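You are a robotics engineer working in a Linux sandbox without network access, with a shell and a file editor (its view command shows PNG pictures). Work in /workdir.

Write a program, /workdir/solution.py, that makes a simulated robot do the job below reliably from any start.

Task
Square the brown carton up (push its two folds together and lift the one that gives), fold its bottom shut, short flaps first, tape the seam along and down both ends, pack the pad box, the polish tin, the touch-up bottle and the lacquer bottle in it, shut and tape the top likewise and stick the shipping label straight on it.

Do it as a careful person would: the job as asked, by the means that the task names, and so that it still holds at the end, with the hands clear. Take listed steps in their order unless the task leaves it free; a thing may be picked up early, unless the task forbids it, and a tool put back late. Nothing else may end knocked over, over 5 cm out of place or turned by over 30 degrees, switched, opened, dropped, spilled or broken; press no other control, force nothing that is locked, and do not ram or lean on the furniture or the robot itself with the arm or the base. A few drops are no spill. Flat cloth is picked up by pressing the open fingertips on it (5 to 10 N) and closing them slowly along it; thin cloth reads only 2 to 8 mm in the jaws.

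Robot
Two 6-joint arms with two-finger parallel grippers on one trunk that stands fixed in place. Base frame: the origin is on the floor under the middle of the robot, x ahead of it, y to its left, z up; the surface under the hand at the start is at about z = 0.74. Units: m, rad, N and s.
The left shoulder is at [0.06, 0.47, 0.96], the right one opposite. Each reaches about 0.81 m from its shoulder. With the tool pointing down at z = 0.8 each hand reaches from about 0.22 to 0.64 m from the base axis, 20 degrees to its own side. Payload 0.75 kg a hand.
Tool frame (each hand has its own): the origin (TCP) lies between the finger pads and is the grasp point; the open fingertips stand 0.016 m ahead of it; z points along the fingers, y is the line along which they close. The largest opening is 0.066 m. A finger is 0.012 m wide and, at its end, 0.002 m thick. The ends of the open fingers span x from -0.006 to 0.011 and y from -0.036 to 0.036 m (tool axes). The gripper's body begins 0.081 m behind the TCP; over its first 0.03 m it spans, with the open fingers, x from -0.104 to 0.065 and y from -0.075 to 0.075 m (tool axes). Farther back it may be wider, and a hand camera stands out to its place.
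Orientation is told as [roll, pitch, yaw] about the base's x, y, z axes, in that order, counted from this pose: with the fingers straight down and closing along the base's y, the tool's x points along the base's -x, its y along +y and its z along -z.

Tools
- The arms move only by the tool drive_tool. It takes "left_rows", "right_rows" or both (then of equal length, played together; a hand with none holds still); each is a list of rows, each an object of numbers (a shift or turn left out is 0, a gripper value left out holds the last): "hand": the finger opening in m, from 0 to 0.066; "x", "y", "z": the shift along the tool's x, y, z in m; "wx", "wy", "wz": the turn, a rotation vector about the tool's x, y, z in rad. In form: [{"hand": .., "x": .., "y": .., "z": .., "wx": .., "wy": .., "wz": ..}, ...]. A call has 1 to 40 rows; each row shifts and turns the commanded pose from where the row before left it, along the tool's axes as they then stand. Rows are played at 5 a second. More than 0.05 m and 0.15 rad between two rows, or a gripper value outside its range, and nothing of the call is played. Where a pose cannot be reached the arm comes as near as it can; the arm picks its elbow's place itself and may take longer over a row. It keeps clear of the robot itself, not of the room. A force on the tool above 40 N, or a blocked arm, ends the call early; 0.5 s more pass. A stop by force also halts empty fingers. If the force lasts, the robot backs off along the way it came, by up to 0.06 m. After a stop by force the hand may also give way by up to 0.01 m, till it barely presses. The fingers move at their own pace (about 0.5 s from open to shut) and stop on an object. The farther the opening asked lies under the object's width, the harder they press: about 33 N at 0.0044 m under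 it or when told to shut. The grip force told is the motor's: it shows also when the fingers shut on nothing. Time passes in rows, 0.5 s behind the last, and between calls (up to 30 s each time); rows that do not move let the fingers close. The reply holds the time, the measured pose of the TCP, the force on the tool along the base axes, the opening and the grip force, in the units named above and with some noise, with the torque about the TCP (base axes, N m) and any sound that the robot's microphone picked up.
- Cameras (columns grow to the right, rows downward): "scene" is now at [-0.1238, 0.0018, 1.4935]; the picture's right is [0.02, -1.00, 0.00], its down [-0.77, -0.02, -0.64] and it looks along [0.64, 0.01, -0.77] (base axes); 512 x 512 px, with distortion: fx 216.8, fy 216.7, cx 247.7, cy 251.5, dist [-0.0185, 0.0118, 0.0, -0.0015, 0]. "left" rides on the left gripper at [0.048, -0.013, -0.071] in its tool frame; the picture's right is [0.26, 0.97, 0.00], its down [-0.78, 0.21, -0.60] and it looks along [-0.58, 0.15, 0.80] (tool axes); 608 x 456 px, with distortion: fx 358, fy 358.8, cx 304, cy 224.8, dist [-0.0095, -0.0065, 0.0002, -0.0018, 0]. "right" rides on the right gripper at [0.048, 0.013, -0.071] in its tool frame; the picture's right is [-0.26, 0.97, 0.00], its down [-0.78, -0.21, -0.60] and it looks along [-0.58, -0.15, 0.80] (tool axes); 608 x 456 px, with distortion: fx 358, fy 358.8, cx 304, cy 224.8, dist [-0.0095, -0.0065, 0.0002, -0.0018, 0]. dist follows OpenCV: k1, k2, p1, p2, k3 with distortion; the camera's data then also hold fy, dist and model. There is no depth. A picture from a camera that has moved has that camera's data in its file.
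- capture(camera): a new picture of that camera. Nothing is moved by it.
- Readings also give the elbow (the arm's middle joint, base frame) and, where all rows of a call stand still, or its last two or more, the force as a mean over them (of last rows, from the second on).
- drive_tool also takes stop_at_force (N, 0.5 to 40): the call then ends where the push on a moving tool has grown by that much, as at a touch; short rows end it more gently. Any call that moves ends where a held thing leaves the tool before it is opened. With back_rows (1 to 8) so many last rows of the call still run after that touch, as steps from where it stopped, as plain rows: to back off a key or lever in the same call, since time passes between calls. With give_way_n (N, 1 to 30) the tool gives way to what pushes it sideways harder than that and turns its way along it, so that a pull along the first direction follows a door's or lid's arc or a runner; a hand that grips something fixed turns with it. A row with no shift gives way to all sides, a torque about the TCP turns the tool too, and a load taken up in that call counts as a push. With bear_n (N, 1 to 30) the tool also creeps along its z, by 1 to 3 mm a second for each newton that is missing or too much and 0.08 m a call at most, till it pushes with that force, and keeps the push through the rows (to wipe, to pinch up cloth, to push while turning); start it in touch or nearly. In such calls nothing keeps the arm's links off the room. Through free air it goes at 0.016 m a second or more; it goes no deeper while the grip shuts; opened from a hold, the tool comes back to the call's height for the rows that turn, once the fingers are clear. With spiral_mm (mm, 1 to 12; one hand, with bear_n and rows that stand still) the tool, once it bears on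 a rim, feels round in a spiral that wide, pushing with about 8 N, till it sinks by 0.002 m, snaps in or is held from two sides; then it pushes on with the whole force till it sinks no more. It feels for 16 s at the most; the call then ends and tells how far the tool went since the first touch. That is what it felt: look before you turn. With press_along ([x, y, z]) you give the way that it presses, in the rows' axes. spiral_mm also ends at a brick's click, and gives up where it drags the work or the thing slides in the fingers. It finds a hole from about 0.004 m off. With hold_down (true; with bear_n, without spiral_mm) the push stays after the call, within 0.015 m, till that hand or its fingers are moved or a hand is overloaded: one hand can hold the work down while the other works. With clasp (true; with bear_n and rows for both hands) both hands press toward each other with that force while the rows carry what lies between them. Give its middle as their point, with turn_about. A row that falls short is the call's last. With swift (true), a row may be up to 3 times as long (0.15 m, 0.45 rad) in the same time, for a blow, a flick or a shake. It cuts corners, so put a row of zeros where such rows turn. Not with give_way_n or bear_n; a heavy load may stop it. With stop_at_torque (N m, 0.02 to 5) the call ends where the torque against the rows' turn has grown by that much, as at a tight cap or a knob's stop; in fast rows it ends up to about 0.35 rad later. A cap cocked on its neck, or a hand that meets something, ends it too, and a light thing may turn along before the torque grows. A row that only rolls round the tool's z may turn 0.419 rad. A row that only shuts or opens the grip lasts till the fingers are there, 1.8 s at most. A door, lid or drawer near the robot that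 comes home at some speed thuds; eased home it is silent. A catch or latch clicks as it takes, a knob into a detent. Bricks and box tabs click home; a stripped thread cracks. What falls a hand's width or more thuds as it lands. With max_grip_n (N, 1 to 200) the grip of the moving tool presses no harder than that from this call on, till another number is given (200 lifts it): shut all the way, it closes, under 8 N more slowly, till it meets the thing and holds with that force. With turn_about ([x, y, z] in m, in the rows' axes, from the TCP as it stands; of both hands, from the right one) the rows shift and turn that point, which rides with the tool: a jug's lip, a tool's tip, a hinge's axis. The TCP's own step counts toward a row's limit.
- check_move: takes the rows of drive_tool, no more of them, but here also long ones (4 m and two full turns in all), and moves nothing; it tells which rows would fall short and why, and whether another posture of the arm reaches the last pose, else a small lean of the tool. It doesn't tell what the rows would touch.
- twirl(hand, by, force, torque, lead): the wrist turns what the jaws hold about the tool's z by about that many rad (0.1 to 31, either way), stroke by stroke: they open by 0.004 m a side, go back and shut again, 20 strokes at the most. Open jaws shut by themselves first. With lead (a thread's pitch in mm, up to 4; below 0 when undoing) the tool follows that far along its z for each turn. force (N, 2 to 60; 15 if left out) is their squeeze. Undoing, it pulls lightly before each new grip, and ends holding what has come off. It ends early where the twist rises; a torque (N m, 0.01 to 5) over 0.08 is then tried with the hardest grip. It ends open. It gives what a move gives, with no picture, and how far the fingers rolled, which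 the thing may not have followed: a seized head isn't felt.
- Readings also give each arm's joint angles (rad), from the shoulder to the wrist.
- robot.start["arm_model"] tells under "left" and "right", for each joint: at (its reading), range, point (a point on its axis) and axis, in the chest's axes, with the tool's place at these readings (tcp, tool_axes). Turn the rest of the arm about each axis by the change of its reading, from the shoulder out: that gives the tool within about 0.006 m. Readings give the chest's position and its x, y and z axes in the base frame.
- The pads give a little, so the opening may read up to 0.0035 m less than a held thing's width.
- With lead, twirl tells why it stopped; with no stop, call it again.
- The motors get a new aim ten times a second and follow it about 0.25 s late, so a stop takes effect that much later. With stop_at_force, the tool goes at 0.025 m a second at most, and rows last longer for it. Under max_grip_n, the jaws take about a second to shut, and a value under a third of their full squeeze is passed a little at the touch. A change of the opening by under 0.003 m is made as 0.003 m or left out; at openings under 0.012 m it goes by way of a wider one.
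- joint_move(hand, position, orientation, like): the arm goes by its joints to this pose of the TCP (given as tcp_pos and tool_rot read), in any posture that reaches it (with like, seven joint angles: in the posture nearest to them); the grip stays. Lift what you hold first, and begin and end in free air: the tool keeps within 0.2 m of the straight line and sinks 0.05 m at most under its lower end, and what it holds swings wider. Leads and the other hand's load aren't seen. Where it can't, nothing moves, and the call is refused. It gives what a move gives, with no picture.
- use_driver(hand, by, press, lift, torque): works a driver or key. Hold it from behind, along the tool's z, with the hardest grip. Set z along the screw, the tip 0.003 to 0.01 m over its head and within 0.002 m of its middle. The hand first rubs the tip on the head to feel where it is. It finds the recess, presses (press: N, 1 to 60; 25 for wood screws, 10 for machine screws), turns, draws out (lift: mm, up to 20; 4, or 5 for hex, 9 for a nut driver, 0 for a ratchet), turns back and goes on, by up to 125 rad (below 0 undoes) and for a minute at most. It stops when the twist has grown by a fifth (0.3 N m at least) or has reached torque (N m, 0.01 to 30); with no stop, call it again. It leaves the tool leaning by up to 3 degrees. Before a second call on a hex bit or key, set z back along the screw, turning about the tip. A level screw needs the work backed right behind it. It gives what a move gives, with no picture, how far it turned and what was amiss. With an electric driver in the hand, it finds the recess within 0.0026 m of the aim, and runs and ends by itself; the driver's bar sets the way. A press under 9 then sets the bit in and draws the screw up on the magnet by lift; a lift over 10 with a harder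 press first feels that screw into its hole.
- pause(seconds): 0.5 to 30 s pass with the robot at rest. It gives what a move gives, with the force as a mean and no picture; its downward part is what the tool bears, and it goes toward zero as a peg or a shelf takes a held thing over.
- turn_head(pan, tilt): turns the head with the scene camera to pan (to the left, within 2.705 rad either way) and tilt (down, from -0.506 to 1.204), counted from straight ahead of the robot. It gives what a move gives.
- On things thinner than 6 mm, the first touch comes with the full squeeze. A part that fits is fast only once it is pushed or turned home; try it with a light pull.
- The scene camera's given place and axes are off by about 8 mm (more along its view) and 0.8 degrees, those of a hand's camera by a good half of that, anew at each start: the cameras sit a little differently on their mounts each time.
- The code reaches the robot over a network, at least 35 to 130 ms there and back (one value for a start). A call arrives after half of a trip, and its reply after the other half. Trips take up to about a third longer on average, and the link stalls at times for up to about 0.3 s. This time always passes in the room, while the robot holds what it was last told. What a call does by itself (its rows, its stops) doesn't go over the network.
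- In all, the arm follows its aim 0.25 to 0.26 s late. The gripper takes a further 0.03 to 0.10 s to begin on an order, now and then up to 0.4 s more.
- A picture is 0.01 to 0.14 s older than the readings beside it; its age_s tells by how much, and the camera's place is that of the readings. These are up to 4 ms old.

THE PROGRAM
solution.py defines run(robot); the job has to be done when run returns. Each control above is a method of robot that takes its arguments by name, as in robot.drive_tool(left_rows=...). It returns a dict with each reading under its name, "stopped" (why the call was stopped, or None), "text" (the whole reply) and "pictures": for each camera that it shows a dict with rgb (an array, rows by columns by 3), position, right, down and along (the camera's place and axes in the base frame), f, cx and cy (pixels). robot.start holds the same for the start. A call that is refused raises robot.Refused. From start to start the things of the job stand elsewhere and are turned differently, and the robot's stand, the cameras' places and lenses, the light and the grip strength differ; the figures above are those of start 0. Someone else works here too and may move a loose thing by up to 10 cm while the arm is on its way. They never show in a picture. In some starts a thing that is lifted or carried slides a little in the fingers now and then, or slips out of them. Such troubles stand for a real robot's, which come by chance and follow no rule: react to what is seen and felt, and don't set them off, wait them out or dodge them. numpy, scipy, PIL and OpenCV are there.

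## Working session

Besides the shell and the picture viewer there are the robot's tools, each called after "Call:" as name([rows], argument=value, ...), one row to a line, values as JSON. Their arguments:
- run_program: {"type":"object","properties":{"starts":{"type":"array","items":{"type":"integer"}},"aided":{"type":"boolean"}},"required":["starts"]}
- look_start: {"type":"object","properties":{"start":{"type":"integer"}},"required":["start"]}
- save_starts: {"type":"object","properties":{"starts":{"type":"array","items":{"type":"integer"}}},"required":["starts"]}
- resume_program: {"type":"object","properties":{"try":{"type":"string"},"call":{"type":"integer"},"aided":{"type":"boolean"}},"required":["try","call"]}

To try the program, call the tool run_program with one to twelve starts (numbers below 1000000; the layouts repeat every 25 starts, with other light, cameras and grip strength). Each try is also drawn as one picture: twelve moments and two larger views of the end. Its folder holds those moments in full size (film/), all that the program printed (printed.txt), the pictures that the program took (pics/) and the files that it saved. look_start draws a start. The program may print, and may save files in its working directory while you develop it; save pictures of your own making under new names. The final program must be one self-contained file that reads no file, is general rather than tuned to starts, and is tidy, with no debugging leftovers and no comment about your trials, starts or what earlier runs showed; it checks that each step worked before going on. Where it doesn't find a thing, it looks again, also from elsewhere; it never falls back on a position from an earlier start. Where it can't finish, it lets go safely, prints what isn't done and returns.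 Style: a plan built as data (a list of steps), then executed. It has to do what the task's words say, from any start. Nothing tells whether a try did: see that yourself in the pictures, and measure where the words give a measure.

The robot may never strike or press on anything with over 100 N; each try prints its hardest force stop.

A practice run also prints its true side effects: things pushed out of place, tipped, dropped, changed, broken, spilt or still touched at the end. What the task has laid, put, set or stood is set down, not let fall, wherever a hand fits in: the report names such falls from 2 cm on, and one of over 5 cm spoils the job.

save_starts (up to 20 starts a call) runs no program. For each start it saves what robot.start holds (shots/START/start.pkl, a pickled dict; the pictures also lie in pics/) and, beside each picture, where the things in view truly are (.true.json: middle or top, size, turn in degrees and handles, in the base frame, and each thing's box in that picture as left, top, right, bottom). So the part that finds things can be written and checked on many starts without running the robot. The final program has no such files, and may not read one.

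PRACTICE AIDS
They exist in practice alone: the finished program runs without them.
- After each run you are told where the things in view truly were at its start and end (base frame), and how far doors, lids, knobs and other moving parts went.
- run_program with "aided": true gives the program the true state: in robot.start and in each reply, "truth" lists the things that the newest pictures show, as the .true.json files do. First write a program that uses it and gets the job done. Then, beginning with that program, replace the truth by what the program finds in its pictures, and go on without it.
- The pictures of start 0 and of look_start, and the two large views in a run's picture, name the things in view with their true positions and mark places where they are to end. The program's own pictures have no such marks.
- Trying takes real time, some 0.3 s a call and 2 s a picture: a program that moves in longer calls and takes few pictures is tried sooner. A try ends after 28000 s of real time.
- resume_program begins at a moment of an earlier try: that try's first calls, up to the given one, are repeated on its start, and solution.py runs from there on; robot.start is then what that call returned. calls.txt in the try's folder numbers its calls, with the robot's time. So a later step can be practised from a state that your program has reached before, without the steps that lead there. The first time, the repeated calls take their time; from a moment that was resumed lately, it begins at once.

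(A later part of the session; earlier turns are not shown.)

```bash
cd /workdir && cat src/a_base.py src/b_drive.py
```

```text
"""Makes up a flat carton, tapes it, packs it and labels it, with two arms and three cameras.

Lengths are in metres and forces in newtons. Joint angles are in radians, all other angles in degrees.
"""
import itertools
import math
from collections import namedtuple

import cv2
import numpy as np
from scipy.optimize import least_squares
from scipy.spatial.transform import Rotation

SIDES = ('left', 'right')
OTHER = {'left': 'right', 'right': 'left'}
INWARD = {'left': -1.0, 'right': 1.0}       # the way along y from each arm to the robot's middle
TABLE, DECK = 0.74, 0.83                    # the heights of the table and of the robot's deck
WIDE = 0.066                                # the fingers' largest opening
ZERO = np.zeros(3)
UP = np.array([0.0, 0.0, 1.0])


class Failure(Exception):
    """A step did not do what it was meant to."""


class Stopped(Failure):
    """The robot ended a move early."""


def require(condition, complaint):
    if not condition:
        raise Failure(complaint)


# ---------------------------------------------------------------- geometry

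def vec(*values):
    return np.array(values, float)


def norm(v):
    return float(np.linalg.norm(v))


def unit(v):
    return np.asarray(v, float) / norm(v)


def sin(degrees):
    return math.sin(math.radians(degrees))


def cos(degrees):
    return math.cos(math.radians(degrees))


def heading(azimuth):
    return vec(cos(azimuth), sin(azimuth), 0)


def azimuth_of(v):
    return math.degrees(math.atan2(v[1], v[0]))


def wrap(degrees, period=360):
    return (degrees + period / 2) % period - period / 2


def rot_y(radians):
    c, s = math.cos(radians), math.sin(radians)
    return np.array([[c, 0, s], [0, 1, 0], [-s, 0, c]])


def rot_z(radians):
    c, s = math.cos(radians), math.sin(radians)
    return np.array([[c, -s, 0], [s, c, 0], [0, 0, 1]])


def yawed(degrees):
    return rot_z(math.radians(degrees))


def turn(rotation_vector):
    return cv2.Rodrigues(np.asarray(rotation_vector, float))[0]


def turn_about(axis, degrees):
    return turn(unit(axis) * math.radians(degrees))


def turn_between(first, second):
    """The rotation vector from one set of axes to another, in the first."""
    return Rotation.from_matrix(first.T @ second).as_rotvec()


def axes_from(z, x):
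    z = unit(z)
    x = unit(x - z * np.dot(x, z))
    return np.c_[x, np.cross(z, x), z]


def leaning(toward, lean):
    """Tool axes with the fingers down and pointing `lean` degrees toward a level direction.

    The bulky side of the hand (its -x) faces that direction too.
    """
    return axes_from(toward * sin(lean) - UP * cos(lean), -toward * cos(lean) - UP * sin(lean))


class Frame(namedtuple('Frame', 'p R')):
    """A place and three axes."""

    def at(self, *local):
        return self.p + self.R @ vec(*local)

    def place(self, points):
        return self.p + np.asarray(points, float) @ self.R.T

    def local(self, points):
        return (np.asarray(points, float) - self.p) @ self.R

    def __mul__(self, other):
        return Frame(self.place(other.p), self.R @ other.R)

    @property
    def inverse(self):
        return Frame(self.local(ZERO), self.R.T)

    @property
    def yaw(self):
        return azimuth_of(self.R[:, 0])


def level(x, y, z, yaw):
    return Frame(vec(x, y, z), yawed(yaw))


Block = namedtuple('Block', 'frame half')


def block(frame, xs, ys, zs):
    """The block that spans these ranges along a frame's axes."""
    span = np.array([xs, ys, zs], float)
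    return Block(Frame(frame.place(span.mean(1)), frame.R), np.abs(span[:, 1] - span[:, 0]) / 2)


# ---------------------------------------------------------------- the arms' build

BASE = Frame(ZERO, np.eye(3))
HAND_DOWN = np.diag([-1.0, 1.0, -1.0])
SHOULDER = {'left': vec(0.06, 0.47, 0.96), 'right': vec(0.06, -0.47, 0.96)}
UPPER_ARM, ELBOW_OFFSET, FOREARM, HAND = math.hypot(0.3, 0.06), math.atan2(0.06, 0.3), 0.3, 0.1997
JOINT_LOW = vec(-3.054, -1.815, 0.3, -3.054, -1.8326, -3.054)     # the elbow is kept a little bent
JOINT_HIGH = vec(3.054, 1.2217, 3.1067, 3.054, 2.199, 3.054)
TIP = 0.016                                                     # the fingertips, ahead of the TCP
TIP_BACK, TIP_MIDDLE, TIP_FRONT = -0.005, 0.001, 0.008          # and their span along the tool's x

# How far a joint stays behind its aim: by friction, under the arm's weight, and under a torque.
FRICTION = vec(0.0022, 0.003, 0.006, 0.0035, 0.004, 0.0025)
FRICTION_BY_LOAD = vec(0, 0.0017, 0, 0, 0, 0)
SAG = vec(0, 0.0031, 0.0026, 0.011, 0, 0)
STIFFNESS = vec(70, 420, 360, 60, 70, 12)

Posture = namedtuple('Posture', 'tool elbow wrist pivots axes')


def posture(side, q):
    sign, shoulder = INWARD[side], SHOULDER[side]
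    base = rot_z(sign * q[0])
    elbow = shoulder + base @ rot_y(q[1] + ELBOW_OFFSET)[:, 2] * UPPER_ARM
    forearm = base @ rot_y(q[1] + q[2]) @ rot_z(sign * q[3])
    wrist = elbow + forearm[:, 2] * FOREARM
    R = forearm @ rot_y(q[4]) @ rot_z(sign * q[5])
    axes = np.array([sign * UP, base[:, 1], base[:, 1], sign * forearm[:, 2], forearm[:, 1], sign * R[:, 2]])
    pivots = np.array([shoulder, shoulder, elbow, wrist, wrist, wrist])
    return Posture(Frame(wrist + R[:, 2] * HAND, R), elbow, wrist, pivots, axes)


def joint_choices(side, tool):
    """The joint angles that put the tool there: with the wrist bent either way, or none if it is too far."""
    sign = INWARD[side]
    reach = tool.p - tool.R[:, 2] * HAND - SHOULDER[side]
    bend = (reach @ reach - UPPER_ARM ** 2 - FOREARM ** 2) / (2 * UPPER_ARM * FOREARM)
    if abs(bend) > 1:
        return []
    bend = math.acos(bend)
    swing = math.atan2(reach[1], reach[0])
    slope = math.atan2(math.hypot(*reach[:2]), reach[2])
    slope -= math.atan2(FOREARM * math.sin(bend), UPPER_ARM + FOREARM * math.cos(bend))
    M = (rot_z(swing) @ rot_y(slope + bend)).T @ tool.R
    arm = sign * swing, slope - ELBOW_OFFSET, bend + ELBOW_OFFSET
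    return [vec(*arm, sign * math.atan2(way * M[1, 2], way * M[0, 2]), way * math.acos(np.clip(M[2, 2], -1, 1)),
                sign * math.atan2(way * M[2, 1], -way * M[2, 0])) for way in (1, -1)]


def joints_near(side, tool, q):
    return min(joint_choices(side, tool), key=lambda choice: np.abs(choice - q).max(), default=None)


def leeway(q):
    """How far the joints are from their ends; below zero where they cannot be set so."""
    return -1.0 if q is None else float(min((q - JOINT_LOW).min(), (JOINT_HIGH - q).min()))


def trace(side, tools, q):
    """The joint angles for a run of tool poses, going on from q; None where the arm cannot follow."""
    track = []
    for tool in tools:
        before, q = q, joints_near(side, tool, q)
        if leeway(q) <= 0 or np.abs(q - before).max() > 1.2:
            return None
        track.append(q)
    return track


def best_start(side, tools):
    """The joint angles to begin a run of tool poses with, and the least leeway that the run then has."""
    best, best_score, best_leeway = None, -math.inf, -1.0
    for q in joint_choices(side, tools[0]):
        track = trace(side, tools, q)
        if track:
            least = min(map(leeway, track))
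            score = min(least, 0.25) - 0.02 * abs(q[3])
            if score > best_score:
                best, best_score, best_leeway = q, score, least
    return best, best_leeway


def joint_torques(arm_posture, point, force):
    return (np.cross(point - arm_posture.pivots, force) * arm_posture.axes).sum(1)


def weight_torques(arm_posture):
    tool, elbow, wrist, pivots, _ = arm_posture
    links = ((0.8, pivots[0] + (elbow - pivots[0]) * 0.68), (0.32, elbow + (wrist - elbow) * 0.35),
             (0.41, elbow + (wrist - elbow) * 0.8), (0.12, tool.at(0, 0, -0.155)), (0.6, tool.at(-0.015, 0, -0.095)))
    return sum(joint_torques(arm_posture, middle, -9.81 * mass * UP) * (np.arange(6) <= last)
               for last, (mass, middle) in enumerate(links, 1))


def hand_balls(opening):
    """Balls (x, y, z, radius, in tool axes) that fill out the fingers, the gripper and its cameras."""
    finger = ((0.001, 0.002, 0.008, 0.008), (0.003, 0.005, -0.01, 0.012),
              (0.003, 0.01, -0.035, 0.018), (-0.002, 0.014, -0.065, 0.026))
    balls = [(x, way * (opening / 2 + y), z, radius) for way in (-1, 1) for x, y, z, radius in finger]
    balls += [(0, y, -0.099, 0.026) for y in (-0.056, -0.019, 0.019, 0.056)]
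    balls += [(0.046, 0, -0.08, 0.026), (-0.08, 0, -0.106, 0.033), (-0.045, 0, -0.135, 0.03),
              (0, 0, -0.135, 0.04), (0, 0, -0.17, 0.038), (0, 0, -0.2, 0.042)]
    return np.array(balls)


def arm_balls(side, q, on_hand):
    """The balls of a whole arm in the base frame; `on_hand` are those that ride with the tool."""
    tool, elbow, wrist, _, _ = posture(side, q)
    shares = np.linspace(0.16, 1, 6)[:, None]
    links = np.r_[wrist + (elbow - wrist) * shares, elbow + (SHOULDER[side] - elbow) * shares[:3]]
    return np.r_[np.c_[tool.place(on_hand[:, :3]), on_hand[:, 3]], np.c_[links, np.full(len(links), 0.045)]]


def gaps_to_blocks(balls, blocks):
    """For each block, how far the nearest ball is from it."""
    middles, axes, halves = (np.array(part) for part in zip(*((b.frame.p, b.frame.R, b.half) for b in blocks)))
    over = np.abs((balls[None, :, :3] - middles[:, None]) @ axes) - halves[:, None]
    return (np.linalg.norm(np.maximum(over, 0), axis=2) + np.minimum(over.max(2), 0) - balls[:, 3]).min(1)


def gap_between(first, second):
    apart = np.linalg.norm(first[:, None, :3] - second[None, :, :3], axis=2)
    return (apart - first[:, None, 3] - second[None, :, 3]).min()


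# ---------------------------------------------------------------- moving the arms

# Where the tool is to be, how its fingers stand (None: as they are) and what it is to push with.
Way = namedtuple('Way', 'p R opening force', defaults=(None, ZERO))

# What a hand holds: the balls that fill it out, its mass and middle, and the point that it works with.
Load = namedtuple('Load', 'balls mass middle point', defaults=(0.0, ZERO, ZERO))
EMPTY = Load(np.zeros((0, 4)))

FIXTURES = [block(BASE, (0, 2), (-2, 2), (TABLE - 0.1, TABLE)),         # the table
            block(BASE, (-0.4, 0.19), (-0.62, 0.62), (0.79, DECK)),     # the robot's deck
            block(BASE, (-0.1, 0.16), (0.37, 0.57), (DECK, 0.92)),      # the arms' feet
            block(BASE, (-0.1, 0.16), (-0.57, -0.37), (DECK, 0.92)),
            block(BASE, (-0.3, -0.06), (-0.08, 0.08), (DECK, 1.6))]     # the head's post
CLEARANCE = 0.025


def fingertips_at(point, R, corner=TIP_MIDDLE, opening=None, force=ZERO):
    return Way(point - R @ vec(corner, 0, TIP), R, opening, force)


def raised(way, height):
    return way._replace(p=way.p + UP * height)


def rows_between(first, second, step):
    """How many rows the move from one way to another takes."""
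    return max(norm(second.p - first.p) / step, norm(turn_between(first.R, second.R)) / min(0.12, 8 * step))


def ways_through(side, pose, keys):
    return [pose(side, *key) for a, b in zip(keys, keys[1:]) for key in np.linspace(a, b, 13)]


class Arm:
    """One arm: where it is meant to be, and the aim that gets its soft, misread joints there."""

    def __init__(self, side, reply):
        self.side = side
        self.offset = np.zeros(6)       # true joint angles less those read
        self.load = EMPTY
        self.opening = WIDE
        self.restart(reply)

    def restart(self, reply):
        """Takes the arm as it stands; its aim is no longer known exactly."""
        self.aim = self.read_tool(reply)
        self.q = self.true_joints(reply)
        self.slack = np.zeros(6)        # which way each joint last moved
        self.trim = np.zeros(6)
        self.force = ZERO
        self.aim_known = False

    def read_tool(self, reply):
        R = Rotation.from_euler('xyz', reply[self.side + '_tool_rot']).as_matrix() @ HAND_DOWN
        return Frame(vec(*reply[self.side + '_tcp_pos']), R)

    def read_joints(self, reply):
        rough = np.delete(vec(*reply[self.side + '_joint angles']), 2)
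        fine = joints_near(self.side, self.read_tool(reply), rough)
        return fine if fine is not None and np.abs(fine - rough).max() < 0.05 else rough

    def true_joints(self, reply):
        return self.read_joints(reply) + self.offset

    @property
    def way(self):
        return Way(*posture(self.side, self.q).tool)

    def balls(self, q=None, opening=None):
        on_hand = np.r_[hand_balls(self.opening if opening is None else opening), self.load.balls]
        return arm_balls(self.side, self.q if q is None else q, on_hand)

    def advance(self, q, force):
        """Goes on to the next joint angles and returns the aim for them."""
        now = posture(self.side, q)
        weight = weight_torques(now)
        friction = FRICTION + FRICTION_BY_LOAD * np.abs(weight)
        self.slack = np.clip(self.slack + 2 * (q - self.q) / friction, -1, 1)
        self.q, self.force = q, force
        torque = joint_torques(now, now.tool.place(self.load.point), force)
        torque += joint_torques(now, now.tool.place(self.load.middle), 9.81 * self.load.mass * UP)
        lead = self.slack * friction - SAG * weight + torque / STIFFNESS + self.trim
        self.aim = posture(self.side, q - self.offset + lead).tool
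        return self.aim


class Body:
    """Both arms, moved in true coordinates and round the things on the table."""

    def __init__(self, robot):
        self.robot = robot
        self.reply = robot.start
        self.arms = {side: Arm(side, self.reply) for side in SIDES}
        self.things = {}                # name: the blocks that it takes up
        self.sounds = []
        self.random = np.random.default_rng(0)

    # readings

    def tool(self, side):
        return posture(side, self.arms[side].true_joints(self.reply)).tool

    def miss(self, side):
        """From where the tool is meant to be to where it is."""
        return self.tool(side).p - self.arms[side].way.p

    def opening(self, side):
        return self.reply[side + '_opening']

    def take(self, reply):
        self.reply = reply
        for line in reply['text'].splitlines():
            if line.startswith('heard:'):
                self.sounds += [sound.strip() for sound in line[6:].split(',')]
        if reply['stopped'] or 'out of reach' in reply['text']:
            for arm in self.arms.values():
                arm.restart(reply)
            raise Stopped(reply['stopped'] or 'a hand fell short')

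    # moves that are given row by row

    def play(self, tracks, **options):
        """Plays, for each side, a list of (joint angles, opening, force)."""
        length = max(len(track) for track in tracks.values())
        rows = {side: [] for side in tracks}
        for i in range(length):
            steps = {}
            for side, track in tracks.items():
                arm, (q, opening, force) = self.arms[side], track[min(i, len(track) - 1)]
                before = arm.aim
                after = arm.advance(q, force)
                steps[side] = before.R, after.p - before.p, turn_between(before.R, after.R), opening
            parts = 1 + int(max(max(norm(shift) / 0.048, norm(spin) / 0.145) for _, shift, spin, _ in steps.values()))
            for side, (R, shift, spin, opening) in steps.items():
                for part in range(parts):
                    values = np.r_[shift @ R @ turn(spin * part / parts), spin] / parts
                    rows[side].append(dict(zip(('x', 'y', 'z', 'wx', 'wy', 'wz'), values.tolist())))
                    if opening is not None:
                        rows[side][-1]['hand'] = self.arms[side].opening = float(opening)
        for first in range(0, len(rows[side]), 40):
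            self.take(self.robot.drive_tool(**{s + '_rows': r[first:first + 40] for s, r in rows.items()}, **options))

    def follow(self, ways, **options):
        """Plays, for each side, a list of ways, one a row."""
        tracks = {}
        for side, track in ways.items():
            joints = trace(side, track, self.arms[side].q)
            require(joints, f'the {side} hand cannot reach')
            tracks[side] = [(q, way.opening, way.force) for q, way in zip(joints, track)]
        self.play(tracks, **options)

    def sweep(self, sides, pose, keys, step=0.008):
        """Moves through `pose(side, *key)` as its numbers run evenly from key to key."""
        keys = [vec(*key) for key in keys]
        between, joints = [], {side: [self.arms[side].q] for side in sides}
        for first, last in zip(keys, keys[1:]):
            count = 1
            for side in sides:
                ways = [pose(side, *key) for key in np.linspace(first, last, 13)]
                joints[side] = trace(side, ways, joints[side][-1])
                require(joints[side], f'the {side} hand cannot reach')
                count = max(count, sum(rows_between(a, b, step) for a, b in zip(ways, ways[1:])),
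                            norm(ways[-1].force - ways[0].force) / 2.5,
                            12 * np.abs(np.diff(joints[side], axis=0)).max() / 0.2)
            between += list(np.linspace(first, last, math.ceil(count - 0.01) + 1)[1:])
        self.follow({side: [pose(side, *key) for key in between] for side in sides})

    def glide(self, goals, step=0.02, **options):
        """Moves each side's tool in a straight line to its way."""
        starts = {side: self.arms[side].way._replace(force=self.arms[side].force) for side in goals}
        count = max(max(rows_between(starts[s], goals[s], step), norm(goals[s].force - starts[s].force) / 4, 1)
                    for s in goals)
        shares = np.linspace(0, 1, math.ceil(count - 0.01) + 1)[1:]
        self.follow({side: [Way(a.p + (b.p - a.p) * k, a.R @ turn(turn_between(a.R, b.R) * k), b.opening,
                                a.force + (b.force - a.force) * k) for k in shares]
                     for side, a, b in ((s, starts[s], goals[s]) for s in goals)}, **options)

    def shift(self, side, by, step=0.02):
        way = self.arms[side].way
        self.glide({side: way._replace(p=way.p + by)}, step)

    def grip(self, side, opening, **options):
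        arm = self.arms[side]
        self.play({side: [(arm.q, opening, arm.force)] * 4}, **options)

    def wait(self, seconds):
        self.take(self.robot.pause(seconds=seconds))

    def settle(self, *sides):
        """Works off what the joints still lack; for hands in free air."""
        for _ in range(3):
            tracks = {}
            for side in sides:
                arm = self.arms[side]
                lack = arm.q - arm.true_joints(self.reply)
                if norm(self.miss(side)) > 0.0012 or np.abs(lack).max() > 0.012:
                    slack = np.where(np.abs(lack) > 0.002, np.sign(lack), arm.slack)
                    arm.trim = np.clip(arm.trim + lack * (slack * arm.slack > 0), -0.02, 0.02)
                    arm.slack = slack
                    tracks[side] = [(arm.q, None, arm.force)] * 2
            if not tracks:
                return
            self.play(tracks)

    # moves through free air

    def blocks(self, ignore=()):
        return FIXTURES + [b for name, blocks in self.things.items() if name not in ignore for b in blocks]

    def room(self, side, q, opening=None, ignore=()):
        """The gaps from an arm, set so, to all blocks and to the other arm."""
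        balls = self.arms[side].balls(q, opening)
        return np.r_[gaps_to_blocks(balls, self.blocks(ignore)), gap_between(balls, self.arms[OTHER[side]].balls())]

    def route(self, side, goal, opening):
        """Joint angles to pass through on a free way to `goal`."""
        start = self.arms[side].q
        ends = [(self.room(side, q, opening), posture(side, q).tool.p) for q in (start, goal)]

        def is_free(a, b):
            for q in np.linspace(a, b, 3 + int(np.abs(b - a).max() / 0.04))[1:-1]:
                place = posture(side, q).tool.p
                needed = np.minimum(*(gaps + 0.15 * norm(place - end) for gaps, end in ends)) - 0.004
                if (self.room(side, q, opening) < np.minimum(needed, CLEARANCE)).any():
                    return False
            return True

        def nearby(q, spread):
            tool = posture(side, q).tool
            moved = tool.p + UP * self.random.uniform(0, 0.2) - tool.R[:, 2] * self.random.uniform(0, 0.06)
            found = joints_near(side, Frame(moved + self.random.normal(0, spread, 3), tool.R), q)
            usable = leeway(found) > 0.03 and np.abs(found - q).max() < 1.5
            return found if usable else np.clip(q + self.random.normal(0, 4 * spread, 6), JOINT_LOW, JOINT_HIGH)

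        if is_free(start, goal):
            return [goal]
        for spread in np.linspace(0.005, 0.15, 400):
            path = [start, nearby(start, spread), nearby((start + goal) / 2, spread), nearby(goal, spread), goal]
            if all(is_free(a, b) for a, b in zip(path, path[1:])):
                for i in (2, 1, 1):
                    if i + 1 < len(path) and is_free(path[i - 1], path[i + 1]):
                        del path[i]
                return path[1:]
        raise Failure(f'no free way for the {side} arm')

    def anchor(self, side):
        """Gives the arm an aim in absolute terms, so that rows count from a known pose again."""
        arm = self.arms[side]
        arm.trim = np.zeros(6)
        aim = arm.advance(arm.q, ZERO)
        orientation = Rotation.from_matrix(aim.R @ HAND_DOWN).as_euler('xyz')
        self.take(self.robot.joint_move(hand=side, position=aim.p.tolist(), orientation=orientation.tolist(),
                                        like=np.insert(arm.q - arm.offset, 2, 0).tolist()))
        arm.aim_known = True

    def track_to(self, side, ways, step):
        arm, way = self.arms[side], ways[0]
        goal, _ = best_start(side, ways)
        require(goal is not None, f'the {side} hand cannot reach')
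        path = [arm.q] + self.route(side, goal, max(arm.opening, way.opening or 0))
        track = []
        for a, b in zip(path, path[1:]):
            tools = [posture(side, q).tool for q in np.linspace(a, b, 11)]
            count = max(10 * max(rows_between(u, v, step) for u, v in zip(tools, tools[1:])), np.abs(b - a).max() / 0.15)
            track += [(q, way.opening, ZERO) for q in np.linspace(a, b, 2 + int(count))[1:]]
        return track

    def travel(self, goals, step=0.035):
        """Takes each side's tool through free air to the first of its ways, in a posture that suits them all."""
        for side in goals:
            if not self.arms[side].aim_known:
                self.anchor(side)
            self.arms[side].trim = np.zeros(6)
        tracks = {side: self.track_to(side, ways, step) for side, ways in goals.items()}
        if len(tracks) == 2:
            pairs = ([self.arms[s].balls(t[min(i, len(t) - 1)][0], WIDE) for s, t in tracks.items()]
                     for i in range(max(map(len, tracks.values()))))
            gaps = [gap_between(*pair) for pair in pairs]
            if min(gaps) < min(CLEARANCE, gaps[0] - 0.004, gaps[-1] - 0.004):
                for side, ways in goals.items():
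                    self.travel({side: ways}, step)
                return
        self.play(tracks)

    def approach(self, sides, pose, *runs):
        """Travels to where these runs of keys begin."""
        keys = [key for run in runs for key in run]
        self.travel({side: ways_through(side, pose, keys) for side in sides})

    def rest(self, *sides):
        """Takes hands up and to their own side, out of the other's and the head's way."""
        self.travel({side: [Way(vec(0.3, -0.42 * INWARD[side], 1.06), HAND_DOWN)] for side in sides})
```

```bash
cd /workdir && cat src/c_see.py
```

```text
# ---------------------------------------------------------------- pictures

def ramp(values, low, high):
    return np.clip((values - low) / (high - low), 0, 1)


def camera_frame(picture):
    u, _, v = np.linalg.svd(np.c_[picture['right'], picture['down'], picture['along']])
    return Frame(vec(*picture['position']), u @ v)


def nudged(frame, change):
    """A frame turned by the first three numbers and shifted by the last three, in its own axes."""
    return frame * Frame(change[3:], turn(change[:3]))


HUES = {'card': (33, 7, 0.33), 'amber': (30, 10, 0.55), 'red': (359, 12, 0.55), 'yellow': (46, 6, 0.62),
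        'teal': (196, 10, 0.42)}                    # hue, its tolerance, saturation


class View:
    """One picture, with the camera's true place and the parts of it that the robot hides."""

    def __init__(self, eyes, camera, picture):
        body = eyes.body
        self.camera = camera
        self.focus, self.centre = vec(picture['f'], picture['fy']), vec(picture['cx'], picture['cy'])
        self.distortion = vec(*picture['dist'])
        self.given = camera_frame(picture)
        self.joints = {side: arm.read_joints(body.reply) for side, arm in body.arms.items()}
        self.openings = {side: body.opening(side) for side in SIDES}
        if camera in SIDES:
            self.mount = eyes.mounts[camera]
            self.joints[camera] = joints_near(camera, self.given * self.mount.inverse, self.joints[camera])
        self.read_colours(picture['rgb'])
        self.align(eyes.errors)

    def frame_with(self, errors):
        """The camera's place, given its mount's six errors and, on a hand, the six joints'."""
        if self.camera not in SIDES:
            return nudged(self.given, errors)
        return nudged(posture(self.camera, self.joints[self.camera] + errors[6:]).tool * self.mount, errors[:6])

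    def align(self, errors):
        self.frame = self.frame_with(errors[self.camera])
        self.maps = {}
        columns, rows = np.meshgrid(*(np.arange(1.5, count, 4) for count in self.size))
        pixels = np.c_[columns.ravel(), rows.ravel()]
        deck = FIXTURES[1]
        hidden = (np.abs(deck.frame.local(self.on_level(pixels, DECK))) <= deck.half + 0.002)[:, :2].all(1)
        rays = self.rays(pixels)
        for side in SIDES:
            on_hand = hand_balls(self.openings[side])
            balls = arm_balls(side, self.joints[side] + errors[side][6:], on_hand)
            if side == self.camera:
                balls = np.delete(balls, slice(8, len(on_hand)), axis=0)
            middles = self.frame.local(balls[:, :3])
            touch = np.sqrt(np.maximum((middles ** 2).sum(1) - (1.1 * balls[:, 3]) ** 2, 1e-6))
            hidden |= (rays @ middles.T > touch).any(1)
        self.hidden = cv2.resize(hidden.reshape(rows.shape).astype(np.uint8), self.size) > 0

    def project(self, points, frame=None):
        local = (frame or self.frame).local(points)
        flat = np.clip(local[..., :2] / np.maximum(local[..., 2:], 1e-3), -30, 30)
        x, y = flat[..., 0], flat[..., 1]
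        k1, k2, p1, p2, _ = self.distortion
        r = np.minimum(x * x + y * y, 2.5)
        gain = 1 + k1 * r + k2 * r * r
        return np.stack([x * gain + 2 * p1 * x * y + p2 * (r + 2 * x * x),
                         y * gain + 2 * p2 * x * y + p1 * (r + 2 * y * y)], -1) * self.focus + self.centre

    def rays(self, pixels):
        """Unit vectors in the camera's axes."""
        lens = np.c_[np.r_[np.diag(self.focus), [(0, 0)]], np.r_[self.centre, 1]]
        flat = cv2.undistortPoints(np.reshape(pixels, (-1, 1, 2)).astype(float), lens, self.distortion)[:, 0]
        rays = np.c_[flat, np.ones(len(flat))]
        return rays / np.linalg.norm(rays, axis=1, keepdims=True)

    def on_level(self, pixels, z):
        rays = self.rays(pixels) @ self.frame.R.T
        return self.frame.p + rays * (z - self.frame.p[2]) / np.minimum(rays[:, 2:], -1e-3)

    def scale(self, point):
        """Pixels to a metre at a point."""
        return self.focus[0] / max(self.frame.local(point)[2], 0.1)

    def read_colours(self, rgb):
        """Takes out the colour cast, going by the many grey things in view."""
        rgb = cv2.GaussianBlur(rgb.astype(np.float32), (0, 0), 0.6)
        some = rgb[::4, ::4].reshape(-1, 3)
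        grey = some[(some.min(1) > 0.76 * some.max(1)) & (some.min(1) > 25) & (some.max(1) < 245)]
        rgb /= np.median(grey / grey.mean(1, keepdims=True), axis=0).astype(np.float32)
        self.hue, saturation, self.value = cv2.split(cv2.cvtColor(rgb, cv2.COLOR_RGB2HSV))
        self.saturation = saturation * self.value / (self.value + 10)
        self.size = self.hue.shape[::-1]

    def likeness(self, colour):
        """For each pixel, how like that colour it is; not a number where the robot is in the way."""
        if colour not in self.maps:
            if colour in HUES:
                hue, tolerance, saturation = HUES[colour]
                like = ramp(self.saturation, 0.15 * saturation, saturation)
                like *= ramp(-np.abs(wrap(self.hue - hue)), -2 * tolerance, -tolerance)
            elif colour == 'dark':
                like = -np.log(self.value * (1 + 2 * ramp(self.saturation, 0.15, 0.65)) + 15)
            else:
                like = 1.5 * np.log(self.value * (1 - self.saturation) + 60)
                if colour == 'paper':
                    like = cv2.morphologyEx(like, cv2.MORPH_CLOSE, np.ones((5, 5) if self.camera in SIDES else (3, 3)))
            self.maps[colour] = np.where(self.hidden, np.nan, like).astype(np.float32)
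        return self.maps[colour]

    def sample(self, colours, pixels):
        """Each row of `pixels` read in the likeness of its own colour."""
        values = np.empty(pixels.shape[:2], np.float32)
        for colour in set(colours):
            rows = colours == colour
            values[rows] = cv2.remap(self.likeness(colour), pixels[rows].astype(np.float32), None, cv2.INTER_LINEAR,
                                     borderValue=math.nan)
        return values


# A shape is a list of convex parts, of which the later ones cover the earlier.
Part = namedtuple('Part', 'colour corners')
Fit = namedtuple('Fit', 'values support seen doubt')


def cuboid(colour, xs, ys, zs):
    return Part(colour, np.array(list(itertools.product(xs, ys, zs)), float))


def drum(colour, rings, x=0.0, y=0.0):
    """An upright round part, by the heights and radii of its rings."""
    return Part(colour, np.array([(x + r * cos(a), y + r * sin(a), z) for z, r in rings for a in range(0, 360, 15)]))


def placed(frame, shape):
    return [Part(part.colour, frame.place(part.corners)) for part in shape]


def corners_of(shape):
    return np.concatenate([part.corners for part in shape])


class Outline:
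    """Points on the edges that a shape shows to a camera, each of them between two of its corners."""

    def __init__(self, view, shape, frame, spacing):
        corners = corners_of(shape)
        pixels, depths = view.project(corners, frame), frame.local(corners)[:, 2]
        hulls, samples, start = [], [np.zeros((0, 6))], 0
        for number, part in enumerate(shape):
            own = np.arange(start, start := start + len(part.corners))
            first = own[cv2.convexHull(pixels[own].astype(np.float32), returnPoints=False)[:, 0]]
            second = np.roll(first, -1)
            runs = pixels[second] - pixels[first]
            lengths = np.linalg.norm(runs, axis=1) + 1e-6
            if depths[own].min() > 0.015:
                normals, ends = runs[:, ::-1] * (1, -1) / lengths[:, None], np.cumsum(lengths)
                marks = np.arange(spacing / 2, ends[-1], spacing)
                edge = np.searchsorted(ends, marks)
                samples.append(np.c_[first[edge], second[edge], 1 - (ends[edge] - marks) / lengths[edge],
                                     normals[edge], np.full(len(edge), number)])
                hulls.append((number, normals, (normals * pixels[first]).sum(1)))
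        samples = np.concatenate(samples)
        self.ends, self.shares = samples[:, :2].astype(int), samples[:, 2:3]
        self.normals, owners = samples[:, 3:5], samples[:, 5].astype(int)
        self.colours = np.array([part.colour for part in shape])[owners]
        outside = view.project(self.points(corners), frame) + self.normals
        shown = (np.abs(outside - view.centre) < view.size).all(1)
        for number, normals, reaches in hulls:
            covers = (owners < number) | ((owners > number) & (self.colours == shape[number].colour))
            shown &= ~(covers & (outside @ normals.T < reaches).all(1))
        self.keep(shown)

    def keep(self, chosen):
        self.ends, self.shares = self.ends[chosen], self.shares[chosen]
        self.normals, self.colours = self.normals[chosen], self.colours[chosen]

    def points(self, corners):
        return corners[self.ends[:, 0]] * (1 - self.shares) + corners[self.ends[:, 1]] * self.shares

    def match(self, view, pixels, radius):
        """Seeks the picture's edge across each point, keeps the points that have one and returns how many were in sight."""
        steps = np.arange(-math.ceil(radius) - 3, math.ceil(radius) + 3.1, 0.5)
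        profiles = view.sample(self.colours, pixels[:, None] + steps[:, None] * self.normals[:, None])
        taps = np.arange(-2.5, 2.6, 0.5)
        taps *= np.exp(-taps ** 2 / 2)
        falls = np.lib.stride_tricks.sliding_window_view(profiles, len(taps), axis=1) @ (-2 * taps / np.abs(taps).sum())
        steps, middle = steps[5:-5], falls[:, 1:-1]
        in_sight = np.isfinite(falls[:, len(steps) // 2])
        peaks = (middle >= falls[:, :-2]) & (middle > falls[:, 2:]) & (middle > 0.12)
        merits = np.where(peaks, np.minimum(middle, 0.6) * (1 - 0.5 * np.abs(steps[1:-1]) / (radius + 1)), 0)
        best, rows = merits.argmax(1) + 1, np.arange(len(falls))
        before, at, after = (falls[rows, best + i] for i in (-1, 0, 1))
        found = in_sight & (merits.max(1, initial=0) > 0)
        offsets = steps[best] + 0.25 * (after - before) / np.maximum(2 * at - before - after, 1e-6)
        self.targets = ((pixels * self.normals).sum(1) + offsets)[found]
        self.keep(found)
        return in_sight.sum()

    def errors(self, view, corners, frame):
        return (view.project(self.points(corners), frame) * self.normals).sum(1) - self.targets


def fit(views, model, guess, spread, radii, start=None):
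    """The numbers for which `model`, giving a shape and the cameras' places, agrees best with the views.

    They are taken to lie about `spread` from `guess`; edges are sought within each of the `radii` in turn.
    """
    guess, spread = vec(*guess), vec(*spread)
    values = guess if start is None else start
    for radius in radii:
        shape, frames = model(values)
        corners, matches, seen = corners_of(shape), [], 0
        for number, (view, frame) in enumerate(zip(views, frames)):
            outline = Outline(view, shape, frame, 5 if view.camera in SIDES else 2.5)
            reach = max(radius * view.scale(corners.mean(0)), 2)
            seen += outline.match(view, view.project(outline.points(corners), frame), reach)
            matches.append((number, outline, max(reach / 5, 0.7)))

        def misfit(trial):
            trial_shape, trial_frames = model(trial)
            trial_corners = corners_of(trial_shape)
            errors = np.concatenate([outline.errors(views[number], trial_corners, trial_frames[number]) / tolerance
                                     for number, outline, tolerance in matches])
            return np.r_[np.sign(errors) * np.sqrt(np.log1p(errors ** 2)), 2 * (trial - guess) / spread]

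        result = least_squares(misfit, values, x_scale=spread, max_nfev=6, ftol=1e-3)
        values = result.x
    agreeing = (np.abs(result.fun[:-len(guess)]) < 1.3).sum()
    return Fit(values, agreeing / max(seen, 1), seen, 2 * np.sqrt(np.diag(np.linalg.inv(result.jac.T @ result.jac))))


def seek(views, shape, around, radius, step, turns=(0,)):
    """The place near `around`, turned by one of `turns`, where a shape's outline stands out best; with its score."""
    marks = np.arange(-(radius // step), radius // step + 1) * step
    shifts = np.array([(x, y, 0) for x in marks for y in marks])
    size = np.ptp(corners_of(shape), axis=0).max()
    best = -math.inf, around
    for angle in turns:
        frame = around * level(0, 0, 0, angle)
        parts, total, seen, wanted = placed(frame, shape), np.zeros(len(shifts)), 0, 1
        for view in views:
            scale = view.scale(frame.p)
            outline = Outline(view, parts, view.frame, max(size * scale / 20, 1.5))
            pixels = view.project(outline.points(corners_of(parts))[:, None] + shifts)
            across = outline.normals[:, None] * max(0.8 * step * scale, 1.2)
            contrast = view.sample(outline.colours, pixels - across) - view.sample(outline.colours, pixels + across)
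            total += np.nansum(np.tanh(contrast / 0.25), axis=0)
            seen, wanted = seen + np.isfinite(contrast).sum(0), max(wanted, len(contrast))
        scores = total / (0.5 * wanted + 0.75 * seen)
        if scores.max() > best[0]:
            best = scores.max(), Frame(frame.p + shifts[scores.argmax()], frame.R)
    return best


def blobs(view, colour, size, z):
    """Where, on a level, the view shows patches of this colour and size; the plainest first."""
    like = view.likeness(colour)
    like = np.where(np.isnan(like), np.nanmedian(like), like)
    width = 0.3 * size * view.scale(view.on_level(view.centre, z)[0])
    patches = cv2.GaussianBlur(like, (0, 0), width) - cv2.GaussianBlur(like, (0, 0), 2.5 * width)
    rows, columns = np.nonzero((patches == cv2.dilate(patches, np.ones((5, 5)))) & (patches > 0.02))
    order = np.argsort(-patches[rows, columns])
    return view.on_level(np.c_[columns, rows][order], z) if len(order) else np.zeros((0, 3))


class Eyes:
    """The three cameras, and where to hold the hands so that theirs see a thing."""

    def __init__(self, body):
        self.body = body
        self.errors = {'scene': np.zeros(6), 'left': np.zeros(12), 'right': np.zeros(12)}
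        self.mounts = {side: arm.read_tool(body.reply).inverse * camera_frame(body.reply['pictures'][side])
                       for side, arm in body.arms.items()}

    def snap(self, camera):
        return View(self, camera, self.body.robot.capture(camera=camera)['pictures'][camera])

    def calibrate(self, views, shape, frame):
        """Finds the errors of the joints and the cameras' mounts from views of a known shape near `frame`."""
        def errors_in(values):
            return {'scene': values[3:9], 'left': values[9:21], 'right': values[21:]}

        def model(values):
            errors = errors_in(values)
            return (placed(frame * level(*values[:2], 0, values[2]), shape),
                    [view.frame_with(errors[view.camera]) for view in views])

        values = np.r_[ZERO, self.errors['scene'], self.errors['left'], self.errors['right']]
        on_hand = [0.008] * 3 + [0.005] * 3 + [0.015, 0.008, 0.015, 0.04, 0.04, 0.04]
        spread = [0.015, 0.015, 3] + [0.012] * 3 + [0.008] * 3 + on_hand * 2
        for radii in ((0.045, 0.03, 0.015, 0.007), (0.007, 0.003, 0.002)):
            result = fit(views, model, values * 0, spread, radii, start=values)
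            values = result.values
            for view in views:
                view.align(errors_in(values))
        self.errors = errors_in(values)
        for side, arm in self.body.arms.items():
            arm.q, arm.offset = arm.q - arm.offset + self.errors[side][6:], self.errors[side][6:]
        return frame * level(*values[:2], 0, values[2]), result.support

    def stance(self, side, target, direction, distance):
        """Joint angles from which the camera sees `target` past the fingertips, with a chance roll; or None."""
        body, mount = self.body, self.mounts[side]
        sight = Frame(mount.p, axes_from(mount.R[:, 2] + 0.4 * UP, mount.R[:, 0]))
        tool = Frame(target - unit(direction) * distance, axes_from(direction, body.random.normal(size=3))) * sight.inverse
        q, least = best_start(side, [tool])
        usable = least > 0.12 and abs(q[3]) < 1.7 and abs(q[4]) > 0.2 and body.room(side, q, WIDE).min() > 0.035
        return q if usable else None

    def go(self, stances):
        self.body.travel({side: [Way(*posture(side, q).tool, None if self.body.arms[side].load.balls.size else WIDE)]
                          for side, q in stances.items()})

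    def near_stance(self, side, target, direction, distance):
        """A stance that looks about that way, and is not far to go to."""
        arm, found = self.body.arms[side], []
        for spread in np.linspace(0.01, 0.5, 1200):
            q = self.stance(side, target, unit(direction) + self.body.random.normal(0, spread, 3),
                            distance * (1 + self.body.random.uniform(0, 1.5 * spread)))
            if q is not None:
                found.append((np.abs(q - arm.q).max() + abs(q[5]) + 8 * spread, q))
            if len(found) == 12:
                break
        require(found, f'the {side} camera cannot be brought to bear')
        return min(found, key=lambda option: option[0])[1]

    def peer(self, side, target, direction, distance):
        self.go({side: self.near_stance(side, target, direction, distance)})
        return self.snap(side)

    def circle(self, side, target, count):
        """Pictures of one place from postures that differ as much as they can."""
        random = self.body.random
        options = [q for _ in range(2500) if (q := self.stance(
            side, target, heading(random.uniform(0, 360)) * random.uniform(0, 1) - UP, random.uniform(0.26, 0.38)))
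            is not None and q[4] > 0 and abs(q[5]) < 2.4]
        require(len(options) > count, f'the {side} camera cannot be brought to bear')
        options, chosen = np.array(options), [self.body.arms[side].q]
        for _ in range(count):
            apart = np.linalg.norm((options[:, None] - chosen) * (2, 2, 2, 1, 1.5, 0.6), axis=2).min(1)
            chosen.append(options[apart.argmax()])
        views, q, chosen = [], chosen[0], chosen[1:]
        while chosen:
            q = chosen.pop(int(np.abs(np.array(chosen) - q).max(1).argmin()))
            self.go({side: q})
            views.append(self.snap(side))
        return views
```

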